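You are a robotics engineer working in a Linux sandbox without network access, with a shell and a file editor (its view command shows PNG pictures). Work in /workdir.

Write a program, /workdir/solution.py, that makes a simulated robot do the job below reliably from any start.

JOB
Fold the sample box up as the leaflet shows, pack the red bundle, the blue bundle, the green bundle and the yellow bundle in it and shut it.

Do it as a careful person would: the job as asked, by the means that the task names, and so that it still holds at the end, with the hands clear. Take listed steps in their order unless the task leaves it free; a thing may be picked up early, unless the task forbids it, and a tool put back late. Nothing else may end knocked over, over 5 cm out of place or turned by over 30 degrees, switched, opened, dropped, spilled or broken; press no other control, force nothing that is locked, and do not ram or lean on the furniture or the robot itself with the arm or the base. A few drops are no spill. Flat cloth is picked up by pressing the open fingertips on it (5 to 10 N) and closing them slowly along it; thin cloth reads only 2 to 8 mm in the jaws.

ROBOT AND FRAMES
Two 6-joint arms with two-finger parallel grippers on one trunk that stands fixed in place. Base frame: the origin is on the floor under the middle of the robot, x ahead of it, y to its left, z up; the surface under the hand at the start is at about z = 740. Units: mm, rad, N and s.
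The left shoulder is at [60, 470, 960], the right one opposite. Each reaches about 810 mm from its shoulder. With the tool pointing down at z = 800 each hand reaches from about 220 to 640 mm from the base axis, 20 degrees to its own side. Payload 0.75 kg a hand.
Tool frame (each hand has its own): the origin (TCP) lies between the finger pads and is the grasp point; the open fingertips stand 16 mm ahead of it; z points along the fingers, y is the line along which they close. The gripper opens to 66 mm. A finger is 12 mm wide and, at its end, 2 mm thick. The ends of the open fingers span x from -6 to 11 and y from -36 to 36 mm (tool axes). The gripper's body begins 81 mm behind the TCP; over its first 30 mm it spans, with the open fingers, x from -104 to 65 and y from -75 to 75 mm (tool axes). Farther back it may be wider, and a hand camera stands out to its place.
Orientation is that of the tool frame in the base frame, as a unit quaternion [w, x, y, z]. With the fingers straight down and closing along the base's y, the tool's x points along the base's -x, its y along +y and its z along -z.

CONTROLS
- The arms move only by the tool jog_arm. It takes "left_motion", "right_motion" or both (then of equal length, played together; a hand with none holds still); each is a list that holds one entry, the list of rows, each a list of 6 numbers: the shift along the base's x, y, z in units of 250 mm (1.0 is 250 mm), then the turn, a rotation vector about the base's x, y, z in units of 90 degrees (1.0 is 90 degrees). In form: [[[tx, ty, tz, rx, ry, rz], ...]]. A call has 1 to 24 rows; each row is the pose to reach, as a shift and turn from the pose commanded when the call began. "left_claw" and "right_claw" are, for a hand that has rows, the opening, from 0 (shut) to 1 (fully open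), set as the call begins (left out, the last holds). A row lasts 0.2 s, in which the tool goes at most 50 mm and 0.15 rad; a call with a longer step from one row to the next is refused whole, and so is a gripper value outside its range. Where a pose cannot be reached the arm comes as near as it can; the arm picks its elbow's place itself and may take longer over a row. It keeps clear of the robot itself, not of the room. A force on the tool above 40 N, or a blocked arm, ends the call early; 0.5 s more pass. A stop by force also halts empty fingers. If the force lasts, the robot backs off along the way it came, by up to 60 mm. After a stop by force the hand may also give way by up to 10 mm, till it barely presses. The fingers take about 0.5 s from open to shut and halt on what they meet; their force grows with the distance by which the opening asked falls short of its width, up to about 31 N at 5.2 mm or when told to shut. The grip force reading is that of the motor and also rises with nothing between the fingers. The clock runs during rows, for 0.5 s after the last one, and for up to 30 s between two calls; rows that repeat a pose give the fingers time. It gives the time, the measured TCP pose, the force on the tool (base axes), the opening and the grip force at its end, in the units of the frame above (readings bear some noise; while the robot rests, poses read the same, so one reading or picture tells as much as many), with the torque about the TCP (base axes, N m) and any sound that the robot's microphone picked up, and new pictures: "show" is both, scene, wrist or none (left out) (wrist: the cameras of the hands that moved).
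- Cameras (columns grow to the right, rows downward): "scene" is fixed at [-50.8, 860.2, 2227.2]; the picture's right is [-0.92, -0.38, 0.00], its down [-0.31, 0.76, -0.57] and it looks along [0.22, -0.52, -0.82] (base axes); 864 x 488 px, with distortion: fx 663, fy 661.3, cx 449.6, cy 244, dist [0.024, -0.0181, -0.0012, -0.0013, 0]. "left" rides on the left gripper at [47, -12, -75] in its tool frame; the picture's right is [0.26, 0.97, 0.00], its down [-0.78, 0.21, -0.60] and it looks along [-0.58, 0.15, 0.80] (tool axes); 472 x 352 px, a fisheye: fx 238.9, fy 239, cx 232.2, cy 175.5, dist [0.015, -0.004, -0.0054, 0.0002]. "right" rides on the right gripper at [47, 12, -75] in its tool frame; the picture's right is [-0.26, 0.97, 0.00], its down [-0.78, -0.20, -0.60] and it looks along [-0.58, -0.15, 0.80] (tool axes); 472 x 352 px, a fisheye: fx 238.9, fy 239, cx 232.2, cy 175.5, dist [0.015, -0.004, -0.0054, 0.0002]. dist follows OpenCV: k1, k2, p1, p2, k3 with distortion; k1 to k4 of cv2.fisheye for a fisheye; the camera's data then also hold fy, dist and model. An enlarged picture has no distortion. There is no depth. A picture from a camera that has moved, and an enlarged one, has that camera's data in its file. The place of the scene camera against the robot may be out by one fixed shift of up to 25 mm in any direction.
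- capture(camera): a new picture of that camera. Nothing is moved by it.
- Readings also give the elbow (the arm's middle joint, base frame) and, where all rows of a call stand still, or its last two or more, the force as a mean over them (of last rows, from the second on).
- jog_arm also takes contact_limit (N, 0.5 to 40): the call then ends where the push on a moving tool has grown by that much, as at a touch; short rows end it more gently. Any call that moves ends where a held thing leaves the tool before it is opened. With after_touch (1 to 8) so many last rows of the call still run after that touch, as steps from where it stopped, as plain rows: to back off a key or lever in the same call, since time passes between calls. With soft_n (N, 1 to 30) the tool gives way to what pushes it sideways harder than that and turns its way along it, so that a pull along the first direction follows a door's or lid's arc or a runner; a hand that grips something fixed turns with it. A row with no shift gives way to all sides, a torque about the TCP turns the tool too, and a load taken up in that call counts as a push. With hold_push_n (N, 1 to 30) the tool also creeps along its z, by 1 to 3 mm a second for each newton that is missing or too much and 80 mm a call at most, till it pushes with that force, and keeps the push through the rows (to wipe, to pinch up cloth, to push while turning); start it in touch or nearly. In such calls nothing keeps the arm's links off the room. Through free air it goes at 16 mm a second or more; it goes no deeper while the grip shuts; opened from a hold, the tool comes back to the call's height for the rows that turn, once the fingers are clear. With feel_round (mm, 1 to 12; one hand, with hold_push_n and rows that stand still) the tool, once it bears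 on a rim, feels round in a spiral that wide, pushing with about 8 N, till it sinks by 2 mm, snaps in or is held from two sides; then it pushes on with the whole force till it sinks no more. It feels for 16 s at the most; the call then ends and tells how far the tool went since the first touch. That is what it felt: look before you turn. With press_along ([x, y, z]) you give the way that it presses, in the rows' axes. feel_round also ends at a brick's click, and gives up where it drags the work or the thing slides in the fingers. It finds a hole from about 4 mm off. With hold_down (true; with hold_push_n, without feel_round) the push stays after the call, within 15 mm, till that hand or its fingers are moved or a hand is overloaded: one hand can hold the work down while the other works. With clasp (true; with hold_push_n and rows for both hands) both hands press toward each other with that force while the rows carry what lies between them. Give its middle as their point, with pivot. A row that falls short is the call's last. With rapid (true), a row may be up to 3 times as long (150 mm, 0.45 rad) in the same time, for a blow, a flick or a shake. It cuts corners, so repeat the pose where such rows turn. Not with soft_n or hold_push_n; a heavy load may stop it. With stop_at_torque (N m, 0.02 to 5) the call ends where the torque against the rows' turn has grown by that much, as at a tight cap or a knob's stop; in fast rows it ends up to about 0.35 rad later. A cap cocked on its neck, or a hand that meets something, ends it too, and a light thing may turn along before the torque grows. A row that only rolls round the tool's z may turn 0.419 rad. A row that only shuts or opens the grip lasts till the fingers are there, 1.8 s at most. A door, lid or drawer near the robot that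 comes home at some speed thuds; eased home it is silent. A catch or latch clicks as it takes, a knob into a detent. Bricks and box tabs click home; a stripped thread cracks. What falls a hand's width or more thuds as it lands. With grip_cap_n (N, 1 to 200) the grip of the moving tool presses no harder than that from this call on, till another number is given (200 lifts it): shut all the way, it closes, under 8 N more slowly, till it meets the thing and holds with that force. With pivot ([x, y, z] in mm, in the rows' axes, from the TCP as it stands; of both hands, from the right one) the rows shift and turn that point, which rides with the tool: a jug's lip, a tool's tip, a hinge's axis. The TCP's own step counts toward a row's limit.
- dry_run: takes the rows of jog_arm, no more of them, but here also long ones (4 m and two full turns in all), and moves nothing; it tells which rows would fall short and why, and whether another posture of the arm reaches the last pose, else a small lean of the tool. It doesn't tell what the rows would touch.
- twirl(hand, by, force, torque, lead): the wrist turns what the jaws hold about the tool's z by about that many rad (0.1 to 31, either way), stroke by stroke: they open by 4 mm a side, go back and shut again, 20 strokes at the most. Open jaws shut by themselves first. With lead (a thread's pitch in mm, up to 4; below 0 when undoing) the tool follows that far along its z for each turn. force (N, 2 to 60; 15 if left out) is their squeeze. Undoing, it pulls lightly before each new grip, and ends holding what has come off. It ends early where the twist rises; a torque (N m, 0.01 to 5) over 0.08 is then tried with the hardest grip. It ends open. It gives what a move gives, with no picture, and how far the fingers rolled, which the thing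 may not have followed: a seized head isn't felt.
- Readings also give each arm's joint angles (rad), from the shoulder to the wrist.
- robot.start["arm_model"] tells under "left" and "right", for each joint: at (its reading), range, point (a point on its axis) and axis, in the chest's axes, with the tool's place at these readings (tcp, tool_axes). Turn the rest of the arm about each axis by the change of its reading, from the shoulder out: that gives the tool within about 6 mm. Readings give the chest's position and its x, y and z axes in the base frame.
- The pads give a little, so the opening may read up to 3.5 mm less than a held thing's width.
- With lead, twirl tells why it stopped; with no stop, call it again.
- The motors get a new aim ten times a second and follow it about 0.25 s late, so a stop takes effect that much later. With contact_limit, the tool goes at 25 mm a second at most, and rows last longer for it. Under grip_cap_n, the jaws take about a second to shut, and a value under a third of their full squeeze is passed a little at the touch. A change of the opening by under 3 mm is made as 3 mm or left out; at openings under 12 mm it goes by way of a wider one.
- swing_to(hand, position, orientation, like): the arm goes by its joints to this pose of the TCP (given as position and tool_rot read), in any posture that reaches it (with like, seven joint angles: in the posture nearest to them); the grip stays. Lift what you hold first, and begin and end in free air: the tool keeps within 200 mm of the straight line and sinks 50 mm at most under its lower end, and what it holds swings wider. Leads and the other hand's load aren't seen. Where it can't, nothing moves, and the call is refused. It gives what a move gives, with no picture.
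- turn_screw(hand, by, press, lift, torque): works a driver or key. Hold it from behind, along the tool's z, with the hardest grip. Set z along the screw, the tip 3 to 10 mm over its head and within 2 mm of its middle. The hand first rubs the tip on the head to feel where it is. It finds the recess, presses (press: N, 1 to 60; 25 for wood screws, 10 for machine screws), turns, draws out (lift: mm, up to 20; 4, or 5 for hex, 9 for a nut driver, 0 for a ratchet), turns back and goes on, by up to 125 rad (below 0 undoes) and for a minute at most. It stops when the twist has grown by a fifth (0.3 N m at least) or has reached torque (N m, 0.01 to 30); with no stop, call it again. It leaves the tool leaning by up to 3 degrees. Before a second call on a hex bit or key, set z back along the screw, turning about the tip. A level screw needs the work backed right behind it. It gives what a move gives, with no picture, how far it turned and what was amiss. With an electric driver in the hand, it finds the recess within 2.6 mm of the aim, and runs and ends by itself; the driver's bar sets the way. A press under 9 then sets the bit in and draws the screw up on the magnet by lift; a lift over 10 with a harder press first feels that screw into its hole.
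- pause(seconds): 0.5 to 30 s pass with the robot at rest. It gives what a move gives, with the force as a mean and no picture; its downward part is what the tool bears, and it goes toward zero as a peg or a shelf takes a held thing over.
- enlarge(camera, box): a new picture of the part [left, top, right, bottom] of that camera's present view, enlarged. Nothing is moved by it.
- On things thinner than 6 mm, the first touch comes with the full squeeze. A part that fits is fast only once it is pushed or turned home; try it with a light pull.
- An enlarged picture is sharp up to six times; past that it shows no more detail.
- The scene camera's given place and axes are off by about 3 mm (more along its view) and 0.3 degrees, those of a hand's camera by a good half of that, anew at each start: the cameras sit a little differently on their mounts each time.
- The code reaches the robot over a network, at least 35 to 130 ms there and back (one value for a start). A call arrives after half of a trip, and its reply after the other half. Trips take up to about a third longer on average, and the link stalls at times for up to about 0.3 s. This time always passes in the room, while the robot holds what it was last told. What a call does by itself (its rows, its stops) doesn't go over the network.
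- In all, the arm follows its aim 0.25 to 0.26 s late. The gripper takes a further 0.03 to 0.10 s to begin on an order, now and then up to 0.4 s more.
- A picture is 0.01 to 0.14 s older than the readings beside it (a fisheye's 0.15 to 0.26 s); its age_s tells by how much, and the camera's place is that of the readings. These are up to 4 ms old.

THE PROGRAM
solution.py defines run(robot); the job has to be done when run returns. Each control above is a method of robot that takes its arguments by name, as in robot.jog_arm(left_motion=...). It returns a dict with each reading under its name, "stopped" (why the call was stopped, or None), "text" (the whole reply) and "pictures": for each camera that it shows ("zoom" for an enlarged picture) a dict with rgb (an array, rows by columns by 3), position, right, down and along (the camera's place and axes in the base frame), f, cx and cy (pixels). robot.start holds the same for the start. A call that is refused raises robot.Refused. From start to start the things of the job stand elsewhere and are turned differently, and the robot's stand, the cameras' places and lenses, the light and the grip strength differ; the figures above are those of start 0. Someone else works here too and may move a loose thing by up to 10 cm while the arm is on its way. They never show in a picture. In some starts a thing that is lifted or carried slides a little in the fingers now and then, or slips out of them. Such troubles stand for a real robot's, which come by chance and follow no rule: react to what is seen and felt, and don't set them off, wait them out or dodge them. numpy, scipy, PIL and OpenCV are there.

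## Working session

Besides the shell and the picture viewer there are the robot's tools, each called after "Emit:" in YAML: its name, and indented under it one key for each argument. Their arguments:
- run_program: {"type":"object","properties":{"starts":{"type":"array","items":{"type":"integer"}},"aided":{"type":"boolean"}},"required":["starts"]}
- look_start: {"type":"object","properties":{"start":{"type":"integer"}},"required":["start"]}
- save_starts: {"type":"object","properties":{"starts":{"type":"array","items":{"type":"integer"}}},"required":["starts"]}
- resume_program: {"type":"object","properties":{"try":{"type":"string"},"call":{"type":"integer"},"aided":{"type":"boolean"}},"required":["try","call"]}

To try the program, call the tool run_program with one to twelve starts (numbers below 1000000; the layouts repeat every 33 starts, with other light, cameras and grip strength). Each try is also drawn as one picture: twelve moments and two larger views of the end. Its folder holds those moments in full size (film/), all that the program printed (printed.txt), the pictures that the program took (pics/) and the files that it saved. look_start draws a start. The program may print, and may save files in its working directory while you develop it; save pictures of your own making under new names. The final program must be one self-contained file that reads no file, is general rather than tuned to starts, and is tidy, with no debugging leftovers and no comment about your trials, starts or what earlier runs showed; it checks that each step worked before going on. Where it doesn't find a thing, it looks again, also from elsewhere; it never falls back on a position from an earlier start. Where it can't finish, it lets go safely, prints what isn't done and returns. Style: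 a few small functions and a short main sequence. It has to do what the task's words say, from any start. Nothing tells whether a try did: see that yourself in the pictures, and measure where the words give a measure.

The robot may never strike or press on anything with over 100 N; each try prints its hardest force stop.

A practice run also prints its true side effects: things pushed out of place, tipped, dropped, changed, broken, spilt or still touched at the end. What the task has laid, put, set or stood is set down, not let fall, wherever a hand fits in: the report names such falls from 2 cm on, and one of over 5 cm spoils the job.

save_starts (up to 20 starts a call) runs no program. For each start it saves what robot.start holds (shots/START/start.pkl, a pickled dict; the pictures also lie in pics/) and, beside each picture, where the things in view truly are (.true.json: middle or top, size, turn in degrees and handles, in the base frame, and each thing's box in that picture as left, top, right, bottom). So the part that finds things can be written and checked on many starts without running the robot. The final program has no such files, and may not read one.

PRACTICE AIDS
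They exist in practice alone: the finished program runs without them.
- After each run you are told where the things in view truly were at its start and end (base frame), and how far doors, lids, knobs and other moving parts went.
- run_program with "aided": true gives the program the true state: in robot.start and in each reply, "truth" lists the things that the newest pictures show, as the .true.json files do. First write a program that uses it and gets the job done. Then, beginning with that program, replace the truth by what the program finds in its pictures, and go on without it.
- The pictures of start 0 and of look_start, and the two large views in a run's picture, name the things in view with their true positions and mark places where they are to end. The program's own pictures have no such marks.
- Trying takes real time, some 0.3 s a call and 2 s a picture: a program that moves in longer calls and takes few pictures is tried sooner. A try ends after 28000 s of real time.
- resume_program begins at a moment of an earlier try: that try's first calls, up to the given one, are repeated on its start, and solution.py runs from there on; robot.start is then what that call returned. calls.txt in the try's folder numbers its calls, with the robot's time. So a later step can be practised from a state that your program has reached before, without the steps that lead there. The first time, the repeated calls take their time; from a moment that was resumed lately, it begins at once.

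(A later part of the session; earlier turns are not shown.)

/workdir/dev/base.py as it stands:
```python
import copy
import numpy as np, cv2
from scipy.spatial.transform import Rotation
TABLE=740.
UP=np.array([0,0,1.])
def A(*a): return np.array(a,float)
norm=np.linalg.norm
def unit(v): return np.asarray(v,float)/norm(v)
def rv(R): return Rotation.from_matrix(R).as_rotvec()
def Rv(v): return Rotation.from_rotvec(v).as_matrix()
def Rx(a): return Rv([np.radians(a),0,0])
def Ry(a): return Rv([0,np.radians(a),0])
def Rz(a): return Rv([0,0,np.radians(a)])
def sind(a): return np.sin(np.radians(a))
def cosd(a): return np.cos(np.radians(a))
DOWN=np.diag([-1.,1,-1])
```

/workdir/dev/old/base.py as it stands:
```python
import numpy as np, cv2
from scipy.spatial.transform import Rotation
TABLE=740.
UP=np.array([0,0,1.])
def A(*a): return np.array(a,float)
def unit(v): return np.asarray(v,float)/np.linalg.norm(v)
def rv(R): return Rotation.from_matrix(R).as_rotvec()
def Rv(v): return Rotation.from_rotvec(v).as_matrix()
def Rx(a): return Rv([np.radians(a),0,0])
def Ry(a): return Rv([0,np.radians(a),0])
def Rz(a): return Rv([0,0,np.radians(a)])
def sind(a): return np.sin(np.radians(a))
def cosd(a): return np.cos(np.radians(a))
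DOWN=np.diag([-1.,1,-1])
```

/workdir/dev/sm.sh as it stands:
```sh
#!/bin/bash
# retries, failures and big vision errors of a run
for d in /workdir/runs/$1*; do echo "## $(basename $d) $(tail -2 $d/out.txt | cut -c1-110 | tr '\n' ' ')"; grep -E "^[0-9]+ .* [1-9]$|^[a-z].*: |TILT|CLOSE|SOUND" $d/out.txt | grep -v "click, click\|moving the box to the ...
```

```bash
cd /workdir/dev; sed -i 's/likeness=lambda \*a:0;/likeness=lambda b,v:b.ang["FW"]+b.ang["BW"];/' fake.py; ./sm.sh 066; awk '/== 5/{p=1} p' ../runs/066_start38/out.txt | cut -c1-150
```

```text
## 066_start37 DONE FW=89 WT=89 IW=90 BW=88 LD=93 FL=87 RF=90 RB=90 LF=90 LB=90 402,17,741 y180 t0 wall 883 calls 456 t 990 
313 folding the wings in 1;
## 066_start38 FAILED rolling the front wall over FW=51 WT=55 IW=43 BW=-0 RF=88 RB=93 LS=91 LF=88 LB=88 LW=14 404,36,742 y178 wall 628 calls 324 t 683 
63 moving the box to the far side station 2;289 rolling the front wall over 1;rolling the front wall over: stopped in row 3 (left hand): the held thing left the tool; the commanded pose is now the measured on;308 rolling the front wall over 2;rolling the front wall over: stopped in row 3 (left hand): the force on the tool passed its limit at 40 N (the readings are from a;
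## 066_start43 DONE FW=89 WT=89 IW=90 BW=88 LD=92 FL=87 RF=90 RB=90 LF=90 LB=90 394,13,741 y180 t0 wall 869 calls 455 t 1002 

## 066_start48 DONE FW=89 WT=89 IW=90 BW=88 LD=92 FL=87 RF=90 RW=90 LF=90 LB=90 LW=94 394,21,741 y181 t0 wall 869 calls 451 t 980 
317 folding the wings in 1;
## 066_start49 DONE FW=89 WT=89 IW=90 BW=87 LD=93 FL=87 RF=90 RB=89 LF=90 LB=89 388,18,741 y180 t0 wall 887 calls 474 t 1035 
333 folding the wings in 1;
## 066_start55 DONE FW=89 WT=90 IW=89 BW=88 LD=93 FL=87 RF=90 RW=90 LF=90 LB=90 LW=94 389,26,741 y182 t0 wall 915 calls 474 t 1036 
151 folding the sides up 1;337 folding the wings in 1;
== 5 close_front call 245 t 513
245 raising the front wall 0
   look 258 412,50,178.9 d(-8.5,0.2,-0.1) FW=48/48 IW=21/19
258 moving the box to the tray station 0
   look 266 396,50,179.7 d(-8.9,-0.1,-0.3)
266 rolling the front wall over 0
   pinch 23.8 FW=89 WT=96 IW=63 406,52,741 y180 t0
   pinch 25.5 FW=90 WT=96 IW=62 406,52,741 y180 t0
   pinch 18.5 FW=89 WT=80 IW=87 406,52,741 y180 t0
   look 289 397,53,179.8 d(-8.6,0.6,-0.2) FW=52/51
289 rolling the front wall over 1
rolling the front wall over: stopped in row 3 (left hand): the held thing left the tool; the commanded pose is now the measured one
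   look 308 396,39,178.7 d(-8.8,1.5,0.7) FW=45/44 WT=54/44 IW=41/32
308 rolling the front wall over 2
rolling the front wall over: stopped in row 3 (left hand): the force on the tool passed its limit at 40 N (the readings are from after the stop); the 
   look 324 396,37,178.3 d(-8.1,1.1,0.3) FW=52/51
FAILED rolling the front wall over FW=51 WT=55 IW=43 BW=-0 RF=88 RB=93 LS=91 LF=88 LB=88 LW=14 404,36,742 y178 t0
wall 628 calls 324 t 683
```

```bash
cd /workdir; ls; ls runs | tail -20; wc -l dev/*.py; cat dev/mk.sh; cat dev/sm.sh
```

```text
__pycache__
dev
pics
runs
shots
solution.py
start0
060_start23
060_start28
061_start0
062_start0
062_start23
062_start28
063_start23
064_start23
065_start33
065_start35
065_start37
065_start41
065_start43
065_start61
066_start37
066_start38
066_start43
066_start48
066_start49
066_start55
  115 dev/arm.py
   16 dev/base.py
   93 dev/dbg.py
   11 dev/e1.py
   41 dev/fake.py
   15 dev/j1.py
   12 dev/j2.py
   87 dev/job.py
   24 dev/kin.py
    4 dev/lg.py
   79 dev/main.py
   78 dev/model.py
   17 dev/off.py
  168 dev/ops.py
   85 dev/pack.py
  121 dev/see.py
    8 dev/sheet.py
    4 dev/sub.py
    9 dev/t1.py
   12 dev/top.py
    8 dev/tr.py
   11 dev/v4.py
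   17 dev/v5.py
   15 dev/v6.py
    6 dev/v7.py
    8 dev/v8.py
    7 dev/v9.py
   22 dev/viz.py
   10 dev/x1.py
 1103 total
#!/bin/bash
# usage: mk.sh 'settings' [RUN:CALL]
cd /workdir/dev; cat base.py model.py arm.py see.py job.py ops.py pack.py main.py dbg.py > ../solution.py; echo "$1" >> ../solution.py
[ -n "$2" ] && python3 - "$2" >> ../solution.py <<'Q'
import base64,sys,pickle,glob
r,n=sys.argv[1].split(':'); b=[l[3] for l in pickle.load(open(glob.glob('../runs/%s*'%r)[0]+'/log.pkl','rb')) if l[2]==int(n)][0]
print('CK=%r'%base64.b64encode(b))
Q
python3 -m py_compile ../solution.py; python3 -m pyflakes ../solution.py 2>/dev/null
#!/bin/bash
# retries, failures and big vision errors of a run
for d in /workdir/runs/$1*; do echo "## $(basename $d) $(tail -2 $d/out.txt | cut -c1-110 | tr '\n' ' ')"; grep -E "^[0-9]+ .* [1-9]$|^[a-z].*: |TILT|CLOSE|SOUND" $d/out.txt | grep -v "click, click\|moving the box to the far side station 1" | cut -c1-130 | tr '\n' ';'; echo; done
```

```bash
cd /workdir/dev; cat base.py model.py arm.py
```

```text
import copy
import numpy as np, cv2
from scipy.spatial.transform import Rotation
TABLE=740.
UP=np.array([0,0,1.])
def A(*a): return np.array(a,float)
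norm=np.linalg.norm
def unit(v): return np.asarray(v,float)/norm(v)
def rv(R): return Rotation.from_matrix(R).as_rotvec()
def Rv(v): return Rotation.from_rotvec(v).as_matrix()
def Rx(a): return Rv([np.radians(a),0,0])
def Ry(a): return Rv([0,np.radians(a),0])
def Rz(a): return Rv([0,0,np.radians(a)])
def sind(a): return np.sin(np.radians(a))
def cosd(a): return np.cos(np.radians(a))
DOWN=np.diag([-1.,1,-1])
def mirrored(half): return half+[(-x,y) for x,y in half[::-1]]
def blank_panels():
    P={'base':(None,(0,0),(0,1),mirrored([(96.5,-91.6),(96.5,91.6)])),
       'FW':('base',(0,-91.6),(0,-1),mirrored([(98,-140.6),(98,-97),(96.5,-91.6)])),
       'WT':('FW',(0,-140.6),(0,-1),mirrored([(94,-147.5),(94,-140.6)])),
       'IW':('WT',(0,-147.5),(0,-1),mirrored([(36,-194.3),(37,-197),(70,-197),(71,-194.3),(91,-194.3),(94,-147.5)])),
       'BW':('base',(0,91.6),(0,1),mirrored([(96.5,91.6),(96.5,140.6)])),
       'LD':('BW',(0,140.6),(0,1),mirrored([(92.6,140.6),(92.6,313.6)])),
       'FL':('LD',(0,313.6),(0,1),mirrored([(87.3,313.6),(75.7,354.3)]))}
    for n,s in(('R',1),('L',-1)):
        side=lambda pts:[(s*x,y) for x,y in pts][::s]
        P[n+'S']=('base',(s*96.5,0),(s,0),side([(96.5,-88.8),(145.8,-88.8),(145.8,88.8),(96.5,88.8)]))
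        P[n+'F']=(n+'S',(s*122,-88.1),(0,-1),side([(99.7,-148.3),(133.8,-148.3),(143.6,-128.5),(143.6,-88.8),(99.7,-88.8)]))
        P[n+'B']=(n+'S',(s*122,88.1),(0,1),side([(99.7,88.8),(143.6,88.8),(143.6,125),(133.8,144.7),(99.7,144.7)]))
        P[n+'W']=('LD',(s*92.1,227),(s,0),side([(92.6,147.4),(101,149),(109,154),(117,163),(124,175),(133,192),(133,291),(92.6,307.3)]))
    return P
PANELS=blank_panels(); NAMES=list(PANELS); HINGES=NAMES[1:]
SLOTS=[[(s*x,y) for x,y in [(35,-87.4),(35,-82.8),(71.5,-82.8),(71.5,-87.4)]][::s] for s in(1,-1)]
def panel_frames(ang):
    F={'base':(np.eye(3),np.array([0,0,1.5]))}
    for n in HINGES:
        parent,pivot,out,_=PANELS[n]; R,t=F[parent]; c=np.array([*pivot,0.])
        Q=Rv(np.cross([*out,0],UP)*np.radians(ang.get(n,0)))
        F[n]=(R@Q,t+R@(c-Q@c))
    return F
def inside(poly,xy):
    a=np.array(poly,float); b=np.roll(a,-1,0); x,y=xy[:,:1],xy[:,1:2]
    cross=((a[:,1]>y)!=(b[:,1]>y))&(x<(b[:,0]-a[:,0])*(y-a[:,1])/(b[:,1]-a[:,1]+1e-12)+a[:,0])
    return cross.sum(1)%2==1
def edge_samples(step=5):
    """Points along the panels' edges: panel, x, y, outward normal, and the panel that it hangs from there, or -1 at a cut edge."""
    samples=[]
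    for k,name in enumerate(NAMES):
        parent,_,_,shape=PANELS[name]; children=[child for child in HINGES if PANELS[child][0]==name]
        for corners in [shape]+SLOTS*(parent is None):
            for a,b in zip(A(*corners),np.roll(corners,-1,0)):
                count=int(norm(b-a)/step+0.06); out=unit(b-a)[::-1]*[1,-1]
                for p in a+np.outer(np.arange(count)+.5,b-a)/max(count,1):
                    def meets(other): return other and inside(PANELS[other][3],(p+out*0.8)[None])[0]
                    if not any(map(meets,children)): samples.append((k,*p,*out,NAMES.index(parent) if meets(parent) else -1))
    return A(*samples)
EDGES=edge_samples()
def carried(n): return [n]+[d for c in HINGES if PANELS[c][0]==n for d in carried(c)]
MOVES=np.array([[n in carried(h) for h in HINGES] for n in NAMES])
def dots(a,b): return (a*b).sum(-1,keepdims=True)
def outline(ang,eye):
    """The box's contours as seen from an eye: panel, point, outward normal, tangent, and whether card lies behind."""
    frames=panel_frames(ang); axes,origins=(A(*part) for part in zip(*[frames[n] for n in NAMES])); panel,parent=EDGES[:,[0,5]].astype(int).T
    def spatial(k,xy): return np.einsum('nij,nj->ni',axes[k,:,:2],xy)
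    P=spatial(panel,EDGES[:,1:3])+origins[panel]; out=spatial(panel,EDGES[:,3:5]); normal=axes[panel,:,2]; tangent=np.cross(normal,out)
    across=np.cross(tangent,eye-P); across*=np.sign(dots(across,out))/norm(across,axis=1,keepdims=True)
    hidden=(parent>=0)&(dots(across,spatial(parent,EDGES[:,3:5]))[:,0]>-0.1); backed=np.zeros(len(P),bool)
    P=P+1.5*np.where(parent[:,None]<0,normal*np.sign(dots(across,normal)),across)
    for k,name in enumerate(NAMES):
        start=(eye-origins[k])@axes[k]
        for margin in(0.7,2.5):
            way=(P+across*margin-origins[k])@axes[k]-start; reach=(1.5*np.sign(start[2])-start[2])/(way[:,2]+1e-9)
            hit=inside(PANELS[name][3],start[:2]+way[:,:2]*reach[:,None])&(reach>0)&(panel!=k)
            hidden|=hit&(reach<1.004); backed|=hit
    return [x[~hidden] for x in(panel,P,across,tangent,backed)]
class Box:
    """Where the box stands and how far each crease is folded. side is -1 where its lid points to the robot's left: the frame is then mirrored."""
    def __init__(self,place,side=1):
        self.side=side; self.put(place); self.ang={n:0. for n in HINGES}
    def copy(self,**angles):
        twin=Box(self.place,self.side); twin.ang={**self.ang,**angles}; return twin
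    def put(self,place):
        self.place=A(*place); self.o=A(place[0],place[1],TABLE); self.B=Rv(UP*place[2])*[self.side,1,1]
    def at(self,p,R,force=(0,0,0)):
        """A fingertip pose and push, from the box's frame to the base frame."""
        return self.world(A(*p)),self.B@R*[1,self.side,1],self.B@A(*force)
    def world(self,p): return self.o+p@self.B.T
    def local(self,p): return (p-self.o)@self.B
    def rim(self):
        """Points along the card's edges, in the base frame."""
        frames=panel_frames(self.ang)
        return self.world(np.vstack([EDGES[EDGES[:,0]==k,1:3]@frames[n][0][:,:2].T+frames[n][1] for k,n in enumerate(NAMES)]))
    def height(self): return self.rim()[:,2].max()-TABLE
JOINTS=[0,1,3,4,5,6]
TIP=16.
STIFFNESS=A(60,200,175,60,60,15)
FRICTION=A(4,11.5,9,3,2.7,5)/1000
SAG=A(0,36,31,70,70,0)/1e6
class Failed(Exception):
    """A step that could not be carried through."""
class Arm:
    """One arm's kinematics. Its poses are those of a chosen point at the fingertips, corrected by the calibration."""
    def __init__(self,name,start):
        model=start['arm_model'][name]; chest=A(0,0,start['chest position'][2])
        self.name=name; self.sign=1 if name=='left' else -1; self.q0=A(*model['at'])[JOINTS]; self.limits=A(*model['range'])[JOINTS]
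        self.points=A(*model['point'])[JOINTS]+chest; self.axes=[unit(model['axis'][j]) for j in JOINTS]
        self.R0=Rotation.from_matrix(A(*model['tool_axes']).T).as_matrix(); self.p0=A(*model['tcp'])+chest+self.R0[:,2]*TIP
        self.offsets=np.zeros(12); self.slip=np.zeros(6); self.force=np.zeros(3); self.point=np.zeros(3)
        self.q=self.goal=self.sent=self.q0.copy(); self.cast=(0,0); self.shoulder=self.points[0][:2]
    def chain(self,q,point=(0,0,0)):
        """Position, axes and Jacobian of a point of the hand at these joint angles."""
        R,t,points,axes=np.eye(3),np.zeros(3),[],[]
        for axis,pivot,turn in zip(self.axes,self.points,q-self.q0):
            points.append(R@pivot+t); axes.append(R@axis); x,y,z=axis
            K=A([0,-z,y],[z,0,-x],[-y,x,0]); Q=np.eye(3)+np.sin(turn)*K+(1-np.cos(turn))*K@K
            t=t+R@(pivot-Q@pivot); R=R@Q
        p=R@(self.p0+self.R0@point)+t; axes=np.array(axes)
        return p,R@self.R0,np.vstack([np.cross(axes,p-np.array(points)).T,axes.T])
    def pose(self,q):
        """Where the chosen point truly is at these joint readings."""
        p,R,_=self.chain(q+self.offsets[:6],self.point)
        return p+self.offsets[6:9],R
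    def solve(self,p,R,q):
        """The joint readings near q for a true pose, and by how much they miss it."""
        weight=A(1,1,1,100,100,100); low,high=self.limits.T+[A(.1,.1,.25,.1,.1,.05),np.full(6,-.05)]
        for _ in range(60):
            here,axes,J=self.chain(q+self.offsets[:6],self.point); miss=np.r_[p-self.offsets[6:9]-here,rv(R@axes.T)]*weight
            if norm(miss)<0.05: break
            J=J*weight[:,None]; step=np.linalg.solve(J.T@J+np.eye(6)*10,J.T@miss)
            q=np.clip(q+step*min(1,0.3/np.abs(step).max()),low,high)
        return q,norm(miss)
    def command(self,q,force):
        """What the soft joints must be told to stand at q and push with that force."""
        self.slip=np.clip(self.slip+(q-self.goal)/0.002,-1,1); self.goal=q; self.force=force
        _,R,J=self.chain(q); lever=J[2]+np.cross(J[3:].T,-130*R[:,2])[:,2]
        return q+SAG*lever+FRICTION*self.slip+self.chain(q,self.point)[2][:3].T@force/1000/STIFFNESS
    def settle(self):
        """Take the arm's present posture as its goal."""
        self.goal=self.q; self.slip=np.zeros(6); self.sent=self.command(self.q,np.zeros(3))
    def tcp(self,q):
        """The TCP as the robot itself reckons it."""
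        p,R,_=self.chain(q); return p-R[:,2]*TIP,R
    def camera(self,picture,q):
        """The true place and axes of the hand's camera for a picture taken at q."""
        p,R,_=self.chain(q,self.point); true_p,true_R=self.pose(q); error=true_R@R.T
        axes=Rotation.from_matrix(np.column_stack([picture['right'],picture['down'],picture['along']])).as_matrix()
        return true_p+error@(A(*picture['position'])-p)+true_R@self.offsets[9:],error@axes
class Rig:
    """Both arms, moved through poses in the base frame."""
    def __init__(self,robot):
        self.robot=robot; self.arms=[Arm(name,robot.start) for name in('left','right')]; self.clicks=0; self.jolted=False; self.read(robot.start)
    def read(self,reply):
        self.reply=reply
        for arm in self.arms: arm.q=A(*reply[arm.name+'_joint angles'])[JOINTS]; arm.width=reply[arm.name+'_gripper_width']
    def call(self,name,**args):
        try: reply=getattr(self.robot,name)(**args)
        except self.robot.Refused as why: raise Failed(str(why)) from why
        self.clicks+=sum(line.count('click') for line in reply['text'].splitlines() if line.startswith('heard'))
        if 'left_joint angles' in reply: self.read(reply)
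        return reply
    def pause(self,seconds): self.call('pause',seconds=seconds)
    def swing(self,arm,p,R):
        """Bring an arm through free air to a pose."""
        arm.goal=arm.q; arm.sent=arm.command(arm.solve(p,R,arm.q)[0],np.zeros(3)); p,R=arm.tcp(arm.sent)
        x,y,z,w=Rotation.from_matrix(R).as_quat()
        self.call('swing_to',hand=arm.name,position=p.tolist(),orientation=[w,x,y,z],like=np.insert(arm.sent,2,0).tolist())
    def resync(self):
        """A stopped call leaves the robot's commanded pose unknown; a swing to where the hands are sets it anew."""
        for arm in self.arms*self.jolted: self.swing(arm,*arm.pose(arm.goal))
        self.jolted=False
    def move(self,paths,step=30.,hold=0,jaws=None,slack=6,**options):
        """Lead each arm, step mm a row, through its list of (point, axes[, push]), then stand for hold rows."""
        plan={arm:[] for arm in paths}; last={arm:(*arm.pose(arm.goal),arm.force) for arm in paths}; q={arm:arm.goal for arm in paths}
        for i in range(max(map(len,paths.values()))):
            ends={arm:(*path[min(i,len(path)-1)],np.zeros(3))[:3] for arm,path in paths.items()}
            legs={arm:(p-last[arm][0],rv(R@last[arm][1].T),push-last[arm][2]) for arm,(p,R,push) in ends.items()}
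            rows=1+int(max(max(norm(shift)/step,norm(turn)/0.09,norm(more)/5) for shift,turn,more in legs.values()))
            for arm,(shift,turn,more) in legs.items():
                p,R,push=last[arm]
                for u in np.arange(1,rows+1)/rows:
                    q[arm],miss=arm.solve(p+shift*u,Rv(turn*u)@R,q[arm]); plan[arm].append((q[arm],push+more*u))
                    if miss>slack: raise Failed(f'the {arm.name} arm cannot reach {ends[arm][0].round()}')
            last=ends
        commands={arm:[arm.command(*row) for row in rows+rows[-1:]*hold] for arm,rows in plan.items()}
        self.play(commands,jaws or {},**options)
    def play(self,commands,jaws,**options):
        """Send joint commands as rows of jog_arm, none longer than a row may be."""
        rows={arm:[arm.sent] for arm in commands}
        for row in zip(*commands.values()):
            legs=[(*arm.tcp(rows[arm][-1]),*arm.tcp(q)) for arm,q in zip(commands,row)]
            parts=1+int(max(max(norm(p1-p0)/47,norm(rv(R1@R0.T))/0.14) for p0,R0,p1,R1 in legs))
            for arm,q in zip(commands,row): rows[arm]+=list(np.linspace(rows[arm][-1],q,parts+1)[1:])
        count=max(map(len,rows.values())); show=options.pop('show','none')
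        for first in range(1,count,24):
            args=dict(options,show=show if first+24>=count else 'none')
            for arm in commands:
                p0,R0=arm.tcp(arm.sent); part=rows[arm][first:first+24]; arm.sent=part[-1]
                args[arm.name+'_motion']=[[[*((p-p0)/250).tolist(),*(rv(R@R0.T)/(np.pi/2)).tolist()] for p,R in map(arm.tcp,part)]]
                if arm in jaws: args[arm.name+'_claw']=float(np.clip(jaws[arm]/66,0,1))
            reply=self.call('jog_arm',**args)
            trouble=reply['stopped'] or [text for name,text in reply.items() if 'out of reach' in name]
            if trouble:
                for arm in commands: arm.settle()
                self.jolted=True; raise Failed(str(trouble))
    def views(self,paths,**options):
        """Move with the jaws as they are and give a view from each hand that moved."""
        self.move(paths,hold=2,show='wrist',**options)
        return [View(self.reply['pictures'][arm.name],arm) for arm in paths]
```

```bash
cd /workdir/dev; cat see.py job.py
```

```text
CELL=5.
GRID,FINE_GRID=[np.stack(np.meshgrid(np.arange(0,900,cell),np.arange(-800,800,cell),indexing='ij'),-1) for cell in(CELL,2.)]
def sample(image,uv): return cv2.remap(image,uv[...,0].astype(np.float32),uv[...,1].astype(np.float32),cv2.INTER_LINEAR)
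class View:
    """A hand camera's picture, its colours balanced on the mat, with the camera's place and axes."""
    def __init__(self,pic,arm):
        self.pic,self.arm,self.q=pic,arm,arm.q.copy(); self.eye,self.axes=arm.camera(pic,self.q)
        self.log=np.log(cv2.GaussianBlur(pic['rgb'].astype(np.float32),(0,0),0.7)+8)
        hue,warmth=self.log[...,0]-self.log[...,1],self.log[...,1]-self.log[...,2]
        green=(warmth-hue>0.33)&(self.log[...,1]>3.8)
        if green.mean()>0.04: arm.cast=np.median(hue[green])+0.19,np.median(warmth[green])-0.24
        self.hue,self.warmth=hue-np.float32(arm.cast[0]),warmth-np.float32(arm.cast[1])
        self.card=((self.hue>0.05)&(self.warmth>0.17)).astype(np.float32); self.mat=((self.hue<-0.08)&(self.warmth>0.1)).astype(np.float32)
    def project(self,points):
        """Pixels of base-frame points through the fisheye lens."""
        c=self.pic; d=(points-self.eye)@self.axes; r=np.hypot(d[...,0],d[...,1]); angle=np.arctan2(r,d[...,2])
        scale=angle*np.polyval([*c['dist'][::-1],1],np.minimum(angle**2,1.7))/np.maximum(r,1e-9)
        return d[...,:2]*scale[...,None]*[c['f'],c['fy']]+[c['cx'],c['cy']]
    def from_above(self,image,grid=GRID,height=0.):
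        """The image laid on a grid over the table, for things at that height."""
        return sample(image,self.project(np.dstack([grid,np.full(grid.shape[:2],TABLE+height)])))
    def profiles(self,box):
        """The box's edges in view: panel, point, pixel, outward pixel direction, its rate of shift with the point, whether card lies behind."""
        panel,P,W,T,backed=outline(box.ang,box.local(self.eye)); P=box.world(P); uv=self.project(P)
        G=np.stack([self.project(P+e)-uv for e in np.eye(3)],-1); along=np.einsum('nij,nj->ni',G,T@box.B.T)
        out=along[:,::-1]*[1,-1]/np.linalg.norm(along,axis=1)[:,None]; out*=np.sign((out*np.einsum('nij,nj->ni',G,W@box.B.T)).sum(1))[:,None]
        seen=(uv>3).all(1)&(uv<A(*self.hue.shape[::-1])-4).all(1)&(np.linalg.norm(along,axis=1)>0.2)
        return [x[seen] for x in(panel,P,uv,out,np.einsum('ni,nij->nj',out,G),backed)]
def shadow(box,eye=A(400,0,1e6)):
    """The cells of GRID that the box hides from an eye."""
    image=np.zeros(GRID.shape[:2],np.uint8)
    for n,(R,t) in panel_frames(box.ang).items():
        P=box.world(A(*PANELS[n][3])@R[:,:2].T+t); P=eye+(P-eye)*((eye[2]-TABLE)/np.maximum(eye[2]-P[:,2:],20))
        cv2.fillPoly(image,[((P[:,:2]-GRID[0,0])[:,::-1]/CELL*8).astype(np.int32)],1,shift=3)
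    return image
def likeness(box,views):
    """How much more card than mat the pictures show where the box would be."""
    total=0
    for view in views:
        covered=np.zeros(view.card.shape,np.uint8)
        for name,(R,t) in panel_frames(box.ang).items():
            corners=A(*PANELS[name][3])@R[:,:2].T+t; rim=np.hstack(np.linspace(corners,np.roll(corners,-1,0),8)).reshape(-1,3)
            cv2.fillPoly(covered,[(view.project(box.world(rim))*8).astype(np.int32)],1,shift=3)
        total+=((view.card-view.mat)*covered).sum()
    return total
def search(views,box,turns,span):
    """Move the box, by up to span and by one of the turns, to where its shape best matches the card seen on the mat."""
    start=box.place; n=int(span/CELL); best=-np.inf,start
    maps=[cv2.copyMakeBorder(v.from_above(v.card-v.mat),n,n,n,n,cv2.BORDER_CONSTANT) for v in views]
    for turn in np.radians(turns):
        box.put(start+[0,0,turn]); score=0
        for v,seen in zip(views,maps):
            shape=shadow(box,v.eye); score=score+cv2.matchTemplate(seen,2*shape.astype(np.float32)-cv2.dilate(shape,np.ones((13,13))),cv2.TM_CCORR)
        if score.max()>best[0]: best=score.max(),start+[*(A(*np.unravel_index(score.argmax(),score.shape))-n)*CELL,turn]
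    box.put(best[1])
def rim_offsets(view,uv,out,reach):
    """How far along each direction card gives way to mat, in pixels; nan where it does not."""
    s=np.arange(-reach-2,reach+2.1,0.5); H=sample(view.hue,uv[:,None]+out[:,None]*s[None,:,None]); slope=H[:,3:-5]-H[:,5:-3]; s=s[4:-4]
    score=np.where((H[:,:-8]>0.05)&(H[:,8:]<-0.07),slope,0)*np.exp(-(s/reach)**2); i=score.argmax(1).clip(1,len(s)-2); rows=np.arange(len(i))
    a,b,c=slope[rows,i-1],slope[rows,i],slope[rows,i+1]
    return np.where(score[rows,i]>0.015,s[i]+0.5*np.clip(0.5*(a-c)/(a-2*b+c-1e-9),-1,1),np.nan)
def fit(views,box,box_play,crease_play,camera_play,reaches):
    """Fit the box's place, its creases and the cameras to the card's rim on the mat, each within its play. Gives the misses in pixels and the information matrix."""
    play=np.r_[box_play,box_play,box_play/150,np.radians([crease_play.get(n,0.01) for n in HINGES]),np.tile(np.repeat([camera_play,camera_play/250],3),len(views))]
    prior=np.diag(play**-2.); moved=np.zeros(len(play))
    for reach in reaches:
        J,miss=[],[]; frames=panel_frames(box.ang)
        pivots=box.world(A(*[frames[n][0]@A(*PANELS[n][1],0)+frames[n][1] for n in HINGES]))
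        axes=box.side*A(*[frames[n][0]@np.cross([*PANELS[n][2],0],UP) for n in HINGES])@box.B.T
        for i,v in enumerate(views):
            panel,P,uv,out,rate,backed=v.profiles(box)
            if not len(P): continue
            offset=rim_offsets(v,uv,out,reach); rows=np.zeros((len(P),len(play))); use=~backed&np.isfinite(offset)
            rows[:,:2]=rate[:,:2]; rows[:,2]=np.cross(P-box.o,rate)[:,2]
            rows[:,3:17]=(np.cross(axes,P[:,None]-pivots)*rate[:,None]).sum(2)*MOVES[panel]
            rows[:,17+6*i:23+6*i]=-np.c_[rate,np.cross(P-v.eye,rate)]
            J+=list(rows[use]); miss+=list(offset[use])
        if len(miss)<10: return np.zeros(0),prior
        J,miss=A(*J),A(*miss); x=np.zeros(len(play)); width=max(reach/4,0.6)
        for wide in(3,1,1,1,1):
            weighted=J.T/(width*(1+((miss-J@x)/(width*wide))**2))**2; info=weighted@J+prior; x=np.linalg.solve(info,weighted@miss-prior@moved)
        moved+=x; box.put(box.place+x[:3])
        for n,turn in zip(HINGES,np.degrees(x[3:17])): box.ang[n]+=turn
        for v,shift in zip(views,x[17:].reshape(-1,6)): v.eye,v.axes=v.eye+shift[:3],Rv(shift[3:])@v.axes
    return np.abs(miss-J@x),info
def evidence(views,box,creases):
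    """How well the pictures bear out the edges of the panels that hang on these creases."""
    total=0
    for v in views:
        panel,_,uv,out,_,backed=v.profiles(box); use=MOVES[panel][:,[HINGES.index(n) for n in creases]].any(1)
        if not use.any(): continue
        across=uv[use,None]+out[use,None]*A(-4,-1.5,1.5,4)[:,None]; card,mat,shade=[sample(m,across) for m in(v.card,v.mat,v.log[...,1])]
        rim=card[:,0]*(mat[:,3]-card[:,3])+0.5*card[:,1]*mat[:,2]
        step=card[:,0]*card[:,3]*(np.minimum(np.abs(shade[:,1]-shade[:,2])/0.08,1)-0.3)
        total+=(np.where(backed[use],step,rim)-mat[:,0]).sum()
    return total
def scan(views,box,crease,low,high):
    """Set a crease to the angle in that range that the pictures bear out best."""
    def score(angle):
        box.ang[crease]=angle; return evidence(views,box,[crease])
    best=max(np.arange(low,high+1,3.),key=score); box.ang[crease]=max(best+A(-2,-1,0,1,2),key=score)
BANDS={'red':lambda hue,warmth:(hue>0.45)&(hue-warmth>0.35),'blue':lambda hue,warmth:warmth<-0.13,'green':lambda hue,warmth:(hue<-0.27)&(warmth-hue>0.72),'yellow':lambda hue,warmth:(warmth>0.62)&(hue>-0.15)}
def bundles_in(view,height=22.):
    """The bundles in a view, by the colour of their band: x, y, the turn of their long axis and their distance from the camera."""
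    hue,warmth,light=view.from_above(np.dstack([view.hue,view.warmth,view.log.max(-1)]),FINE_GRID,height).transpose(2,0,1)
    cork=((hue>-0.04)&(warmth>0.05)&(light>3.7)).astype(np.float32); found={}
    for colour,test in BANDS.items():
        band=cv2.morphologyEx((test(hue,warmth)&(light>3.9)).astype(np.uint8),cv2.MORPH_OPEN,np.ones((3,3))); best=0.3
        count,groups=cv2.connectedComponents(cv2.dilate(band,np.ones((27,27))))
        for group in range(1,count):
            middle,size,turn=cv2.minAreaRect(FINE_GRID[(groups==group)&(band>0)].astype(np.float32)); turn+=90*(size[0]<size[1])
            if not(14<min(size)<45 and 50<max(size)<105): continue
            sides=A(*middle)+A(*[(x,y) for x in(-24,0,24) for y in(-19,-16,16,19)])@Rz(turn)[:2,:2].T
            score=sample(cork,((sides-FINE_GRID[0,0])/2)[None,:,::-1]).mean()-abs(np.log(size[0]*size[1]/1600))/3
            if DEBUG: print(colour,A(*middle),A(*size),round(score,2))#dev
            if score>best: best=score; found[colour]=A(*middle,turn,norm(view.eye-[*middle,TABLE+height]))
    return found
DEBUG=0#dev
def widened(cells,by):
    """The cells of GRID within that distance of the given ones."""
    return cv2.distanceTransform((~cells).astype(np.uint8),cv2.DIST_L2,5)*CELL<=by
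SIGHTS=[(400,130,180,90,0,0),(330,130,100,60,10,-15),(480,130,90,100,20,10),(420,150,80,80,-15,0),(330,140,90,20,0,10),(460,170,110,130,10,-10),(380,120,60,90,25,0)]
CALIBRATION_PLAY=A(.012,.012,.015,.025,.025,.06,3,3,3,1.5,1.5,1.5)
def sighting(picture,arm,guess,turns,span):
    """Where a camera stands against the flat blank: the count of rim points that bear it out, the view, the blank and the weights of that pose."""
    view,blank=View(picture,arm),Box(guess); search([view],blank,turns,span)
    miss,info=fit([view],blank,.01,{},20,(30,20,14,10,7,5,3,3)); spread=np.linalg.inv(info)[17:,17:]+np.diag(np.repeat([.4,.002],3)**2)
    return (miss<1).sum(),view,blank,np.linalg.cholesky(np.linalg.inv(spread)).T
def reconcile(arms,sightings,place):
    """Set the arms' offsets so that all sightings agree. Gives the blank's place and the worst disagreement."""
    def misses(x):
        box,rows=Box(x[24:]),[]
        for arm,offsets in zip(arms,x[:24].reshape(2,12)): arm.offsets=offsets; rows.append(offsets/CALIBRATION_PLAY)
        for _,view,blank,weights in sightings:
            eye,axes=view.arm.camera(view.pic,view.q); rows.append(weights@np.r_[blank.world(box.local(eye))-view.eye,rv(blank.B@box.B.T@axes@view.axes.T)])
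        return np.concatenate(rows)
    x=np.r_[arms[0].offsets,arms[1].offsets,place]
    for _ in range(3):
        miss=misses(x); J=A(*[(misses(x+step)-miss)/1e-4 for step in np.eye(27)*1e-4]).T; x=x-np.linalg.lstsq(J,miss,rcond=None)[0]
    return x[24:],norm(misses(x)[24:].reshape(-1,6),axis=1).max()
def calibrate(rig):
    """Find the flat blank, and from views of it learn where the hands truly are."""
    for arm in rig.arms: rig.swing(arm,A(350,arm.sign*200,TABLE+260),DOWN)
    for _ in range(3):
        sightings,place,middle=[],None,0
        for x,y,z,turn,tilt,nod in SIGHTS:
            poses={arm:[(A(x,middle+arm.sign*y,TABLE+z),Rx(-arm.sign*tilt)@Ry(nod)@Rz(-arm.sign*turn)@DOWN)] for arm in rig.arms}
            views=rig.views(poses,jaws=dict.fromkeys(poses,66))
            if place is None:
                place=max([sighting(v.pic,v.arm,(400,0,yaw),range(-90,90,6),250) for v in views for yaw in(0,np.pi)],key=lambda s:s[0])[2].place
                middle=np.clip(Box(place).world(A(0,80,0))[1],-40,40)
            sightings+=[s for s in(sighting(v.pic,v.arm,place,range(-8,9,4),60) for v in views) if s[0]>60]
            if not sightings: break
            place,worst=reconcile(rig.arms,sightings,place)
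        print('cal',len(sightings),min(s[0] for s in sightings),round(worst,1),place[:2],np.degrees(place[2]).round(1),*[np.r_[a.offsets[:6]*1000,a.offsets[6:]].astype(int) for a in rig.arms])#dev
        if len(sightings)>=10 and worst<25: return Box(place,-1 if np.cos(place[2])>0 else 1)
    raise Failed('the flat blank was not found')
class Job(Rig):
    """The rig with the box. front is the arm at the front wall's end, back the one at the lid's end; their poses are given in the box's frame."""
    def begin(self):
        self.box=calibrate(self); self.front,self.back=self.arms[::self.box.side]; self.front.end,self.back.end=1,-1
        self.bundles={}; self.mat,self.reserved=np.zeros((2,*GRID.shape[:2]),bool); self.views_of_box=[]
    def go(self,paths,**options):
        self.move({arm:[self.box.at(*pose) for pose in path] for arm,path in paths.items()},**options)
    def aim(self,arm):
        """The point that an arm was last sent to."""
        return self.box.local(arm.pose(arm.goal)[0])
    def finger(self,arm,R,toward=(0,0,0),width=0):
        """From now on steer the lower tip corner of the finger on that side."""
        arm.point=A(2.5-4.5*np.clip(R[2,0]*10,-1,1),self.box.side*np.sign(R[:,1]@toward)*width/2,0)
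    def approach(self,goals,jaws,height=100):
        """Bring each hand over its (point, axes), with that opening."""
        self.go({arm:[(A(*p[:2],height),R)] for arm,(p,R) in goals.items()},jaws=jaws,grip_cap_n=200)
    def press(self,arm,point,R,force=16):
        """Set the fingertips down on a point and keep pressing there."""
        self.go({arm:[(A(*point)+12*UP,R)]},step=25); self.go({arm:[(point,R),(point,R,-force*UP)]},step=10)
    def rise(self,arms,height=100):
        """Stop pushing and go straight up."""
        poses={arm:arm.pose(arm.goal) for arm in arms}
        self.move({arm:[(p,R),(A(*p[:2],max(p[2],TABLE+height)),R)] for arm,(p,R) in poses.items()},step=20,slack=60)
    def look(self,focus=60,guesses=({},),**ranges):
        """Look at the box, most closely at that y, to find its place and creases. The named creases may lie anywhere in their ranges; of several guesses at them the best is kept."""
        guesses=[self.box.copy(**angles) for angles in guesses]; top=max(guess.height() for guess in guesses)
        x,y=np.clip(self.box.world(A(0,focus,0))[:2],(350,-90),(410,90)); views=[]
        for arm in self.arms: arm.point=np.zeros(3)
        self.rise(self.arms,max(95,top+35))
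        for aside in(50,-50):
            poses={arm:[(A(x+arm.sign*aside,y+arm.sign*145,TABLE+max(150,top+70)),Rx(-arm.sign*10)@Rz(-arm.sign*90)@DOWN)] for arm in self.arms}
            views+=self.views(poses,jaws=dict.fromkeys(self.arms,66),grip_cap_n=200)
        self.resync()
        before=(self.box.place,dict(self.box.ang)); keep=[(v.arm.name,v.pic,v.eye,v.axes,v.arm.cast) for v in views]#dev
        self.box,self.views_of_box=max((track(views,guess,ranges) for guess in guesses),key=lambda found:likeness(*found))
        looked(self,keep,before,ranges)#dev
    def let_go(self):
        """Open both hands where they are and lift them clear."""
        for arm in self.arms: arm.settle()
        self.move({arm:[arm.pose(arm.q)] for arm in self.arms},jaws={arm:max(arm.width+12,30) for arm in self.arms},hold=2); self.rise(self.arms)
def track(views,box,ranges):
    """Bring a guess at the box up to date with the views. Gives it, and the views as they fit it."""
    start=box.place; views=[copy.copy(view) for view in views]; fits=[]
    for wide in(False,True):
        box.put(start)
        if wide: search(views,box,range(-30,31,5),130)
        miss,_=fit(views,box,20,{},.01,(20,14,10,7,5)); fits.append(((miss<1.5).sum(),box.place))
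    box.put(max(fits,key=lambda f:f[0])[1])
    for crease in [*ranges,*list(ranges)[:-1]]: scan(views,box,crease,*ranges[crease])
    fit(views,box,10,{n:5 if n in ranges else 1.5 for n in HINGES},1,(5,4,3,3))
    return box,views
```

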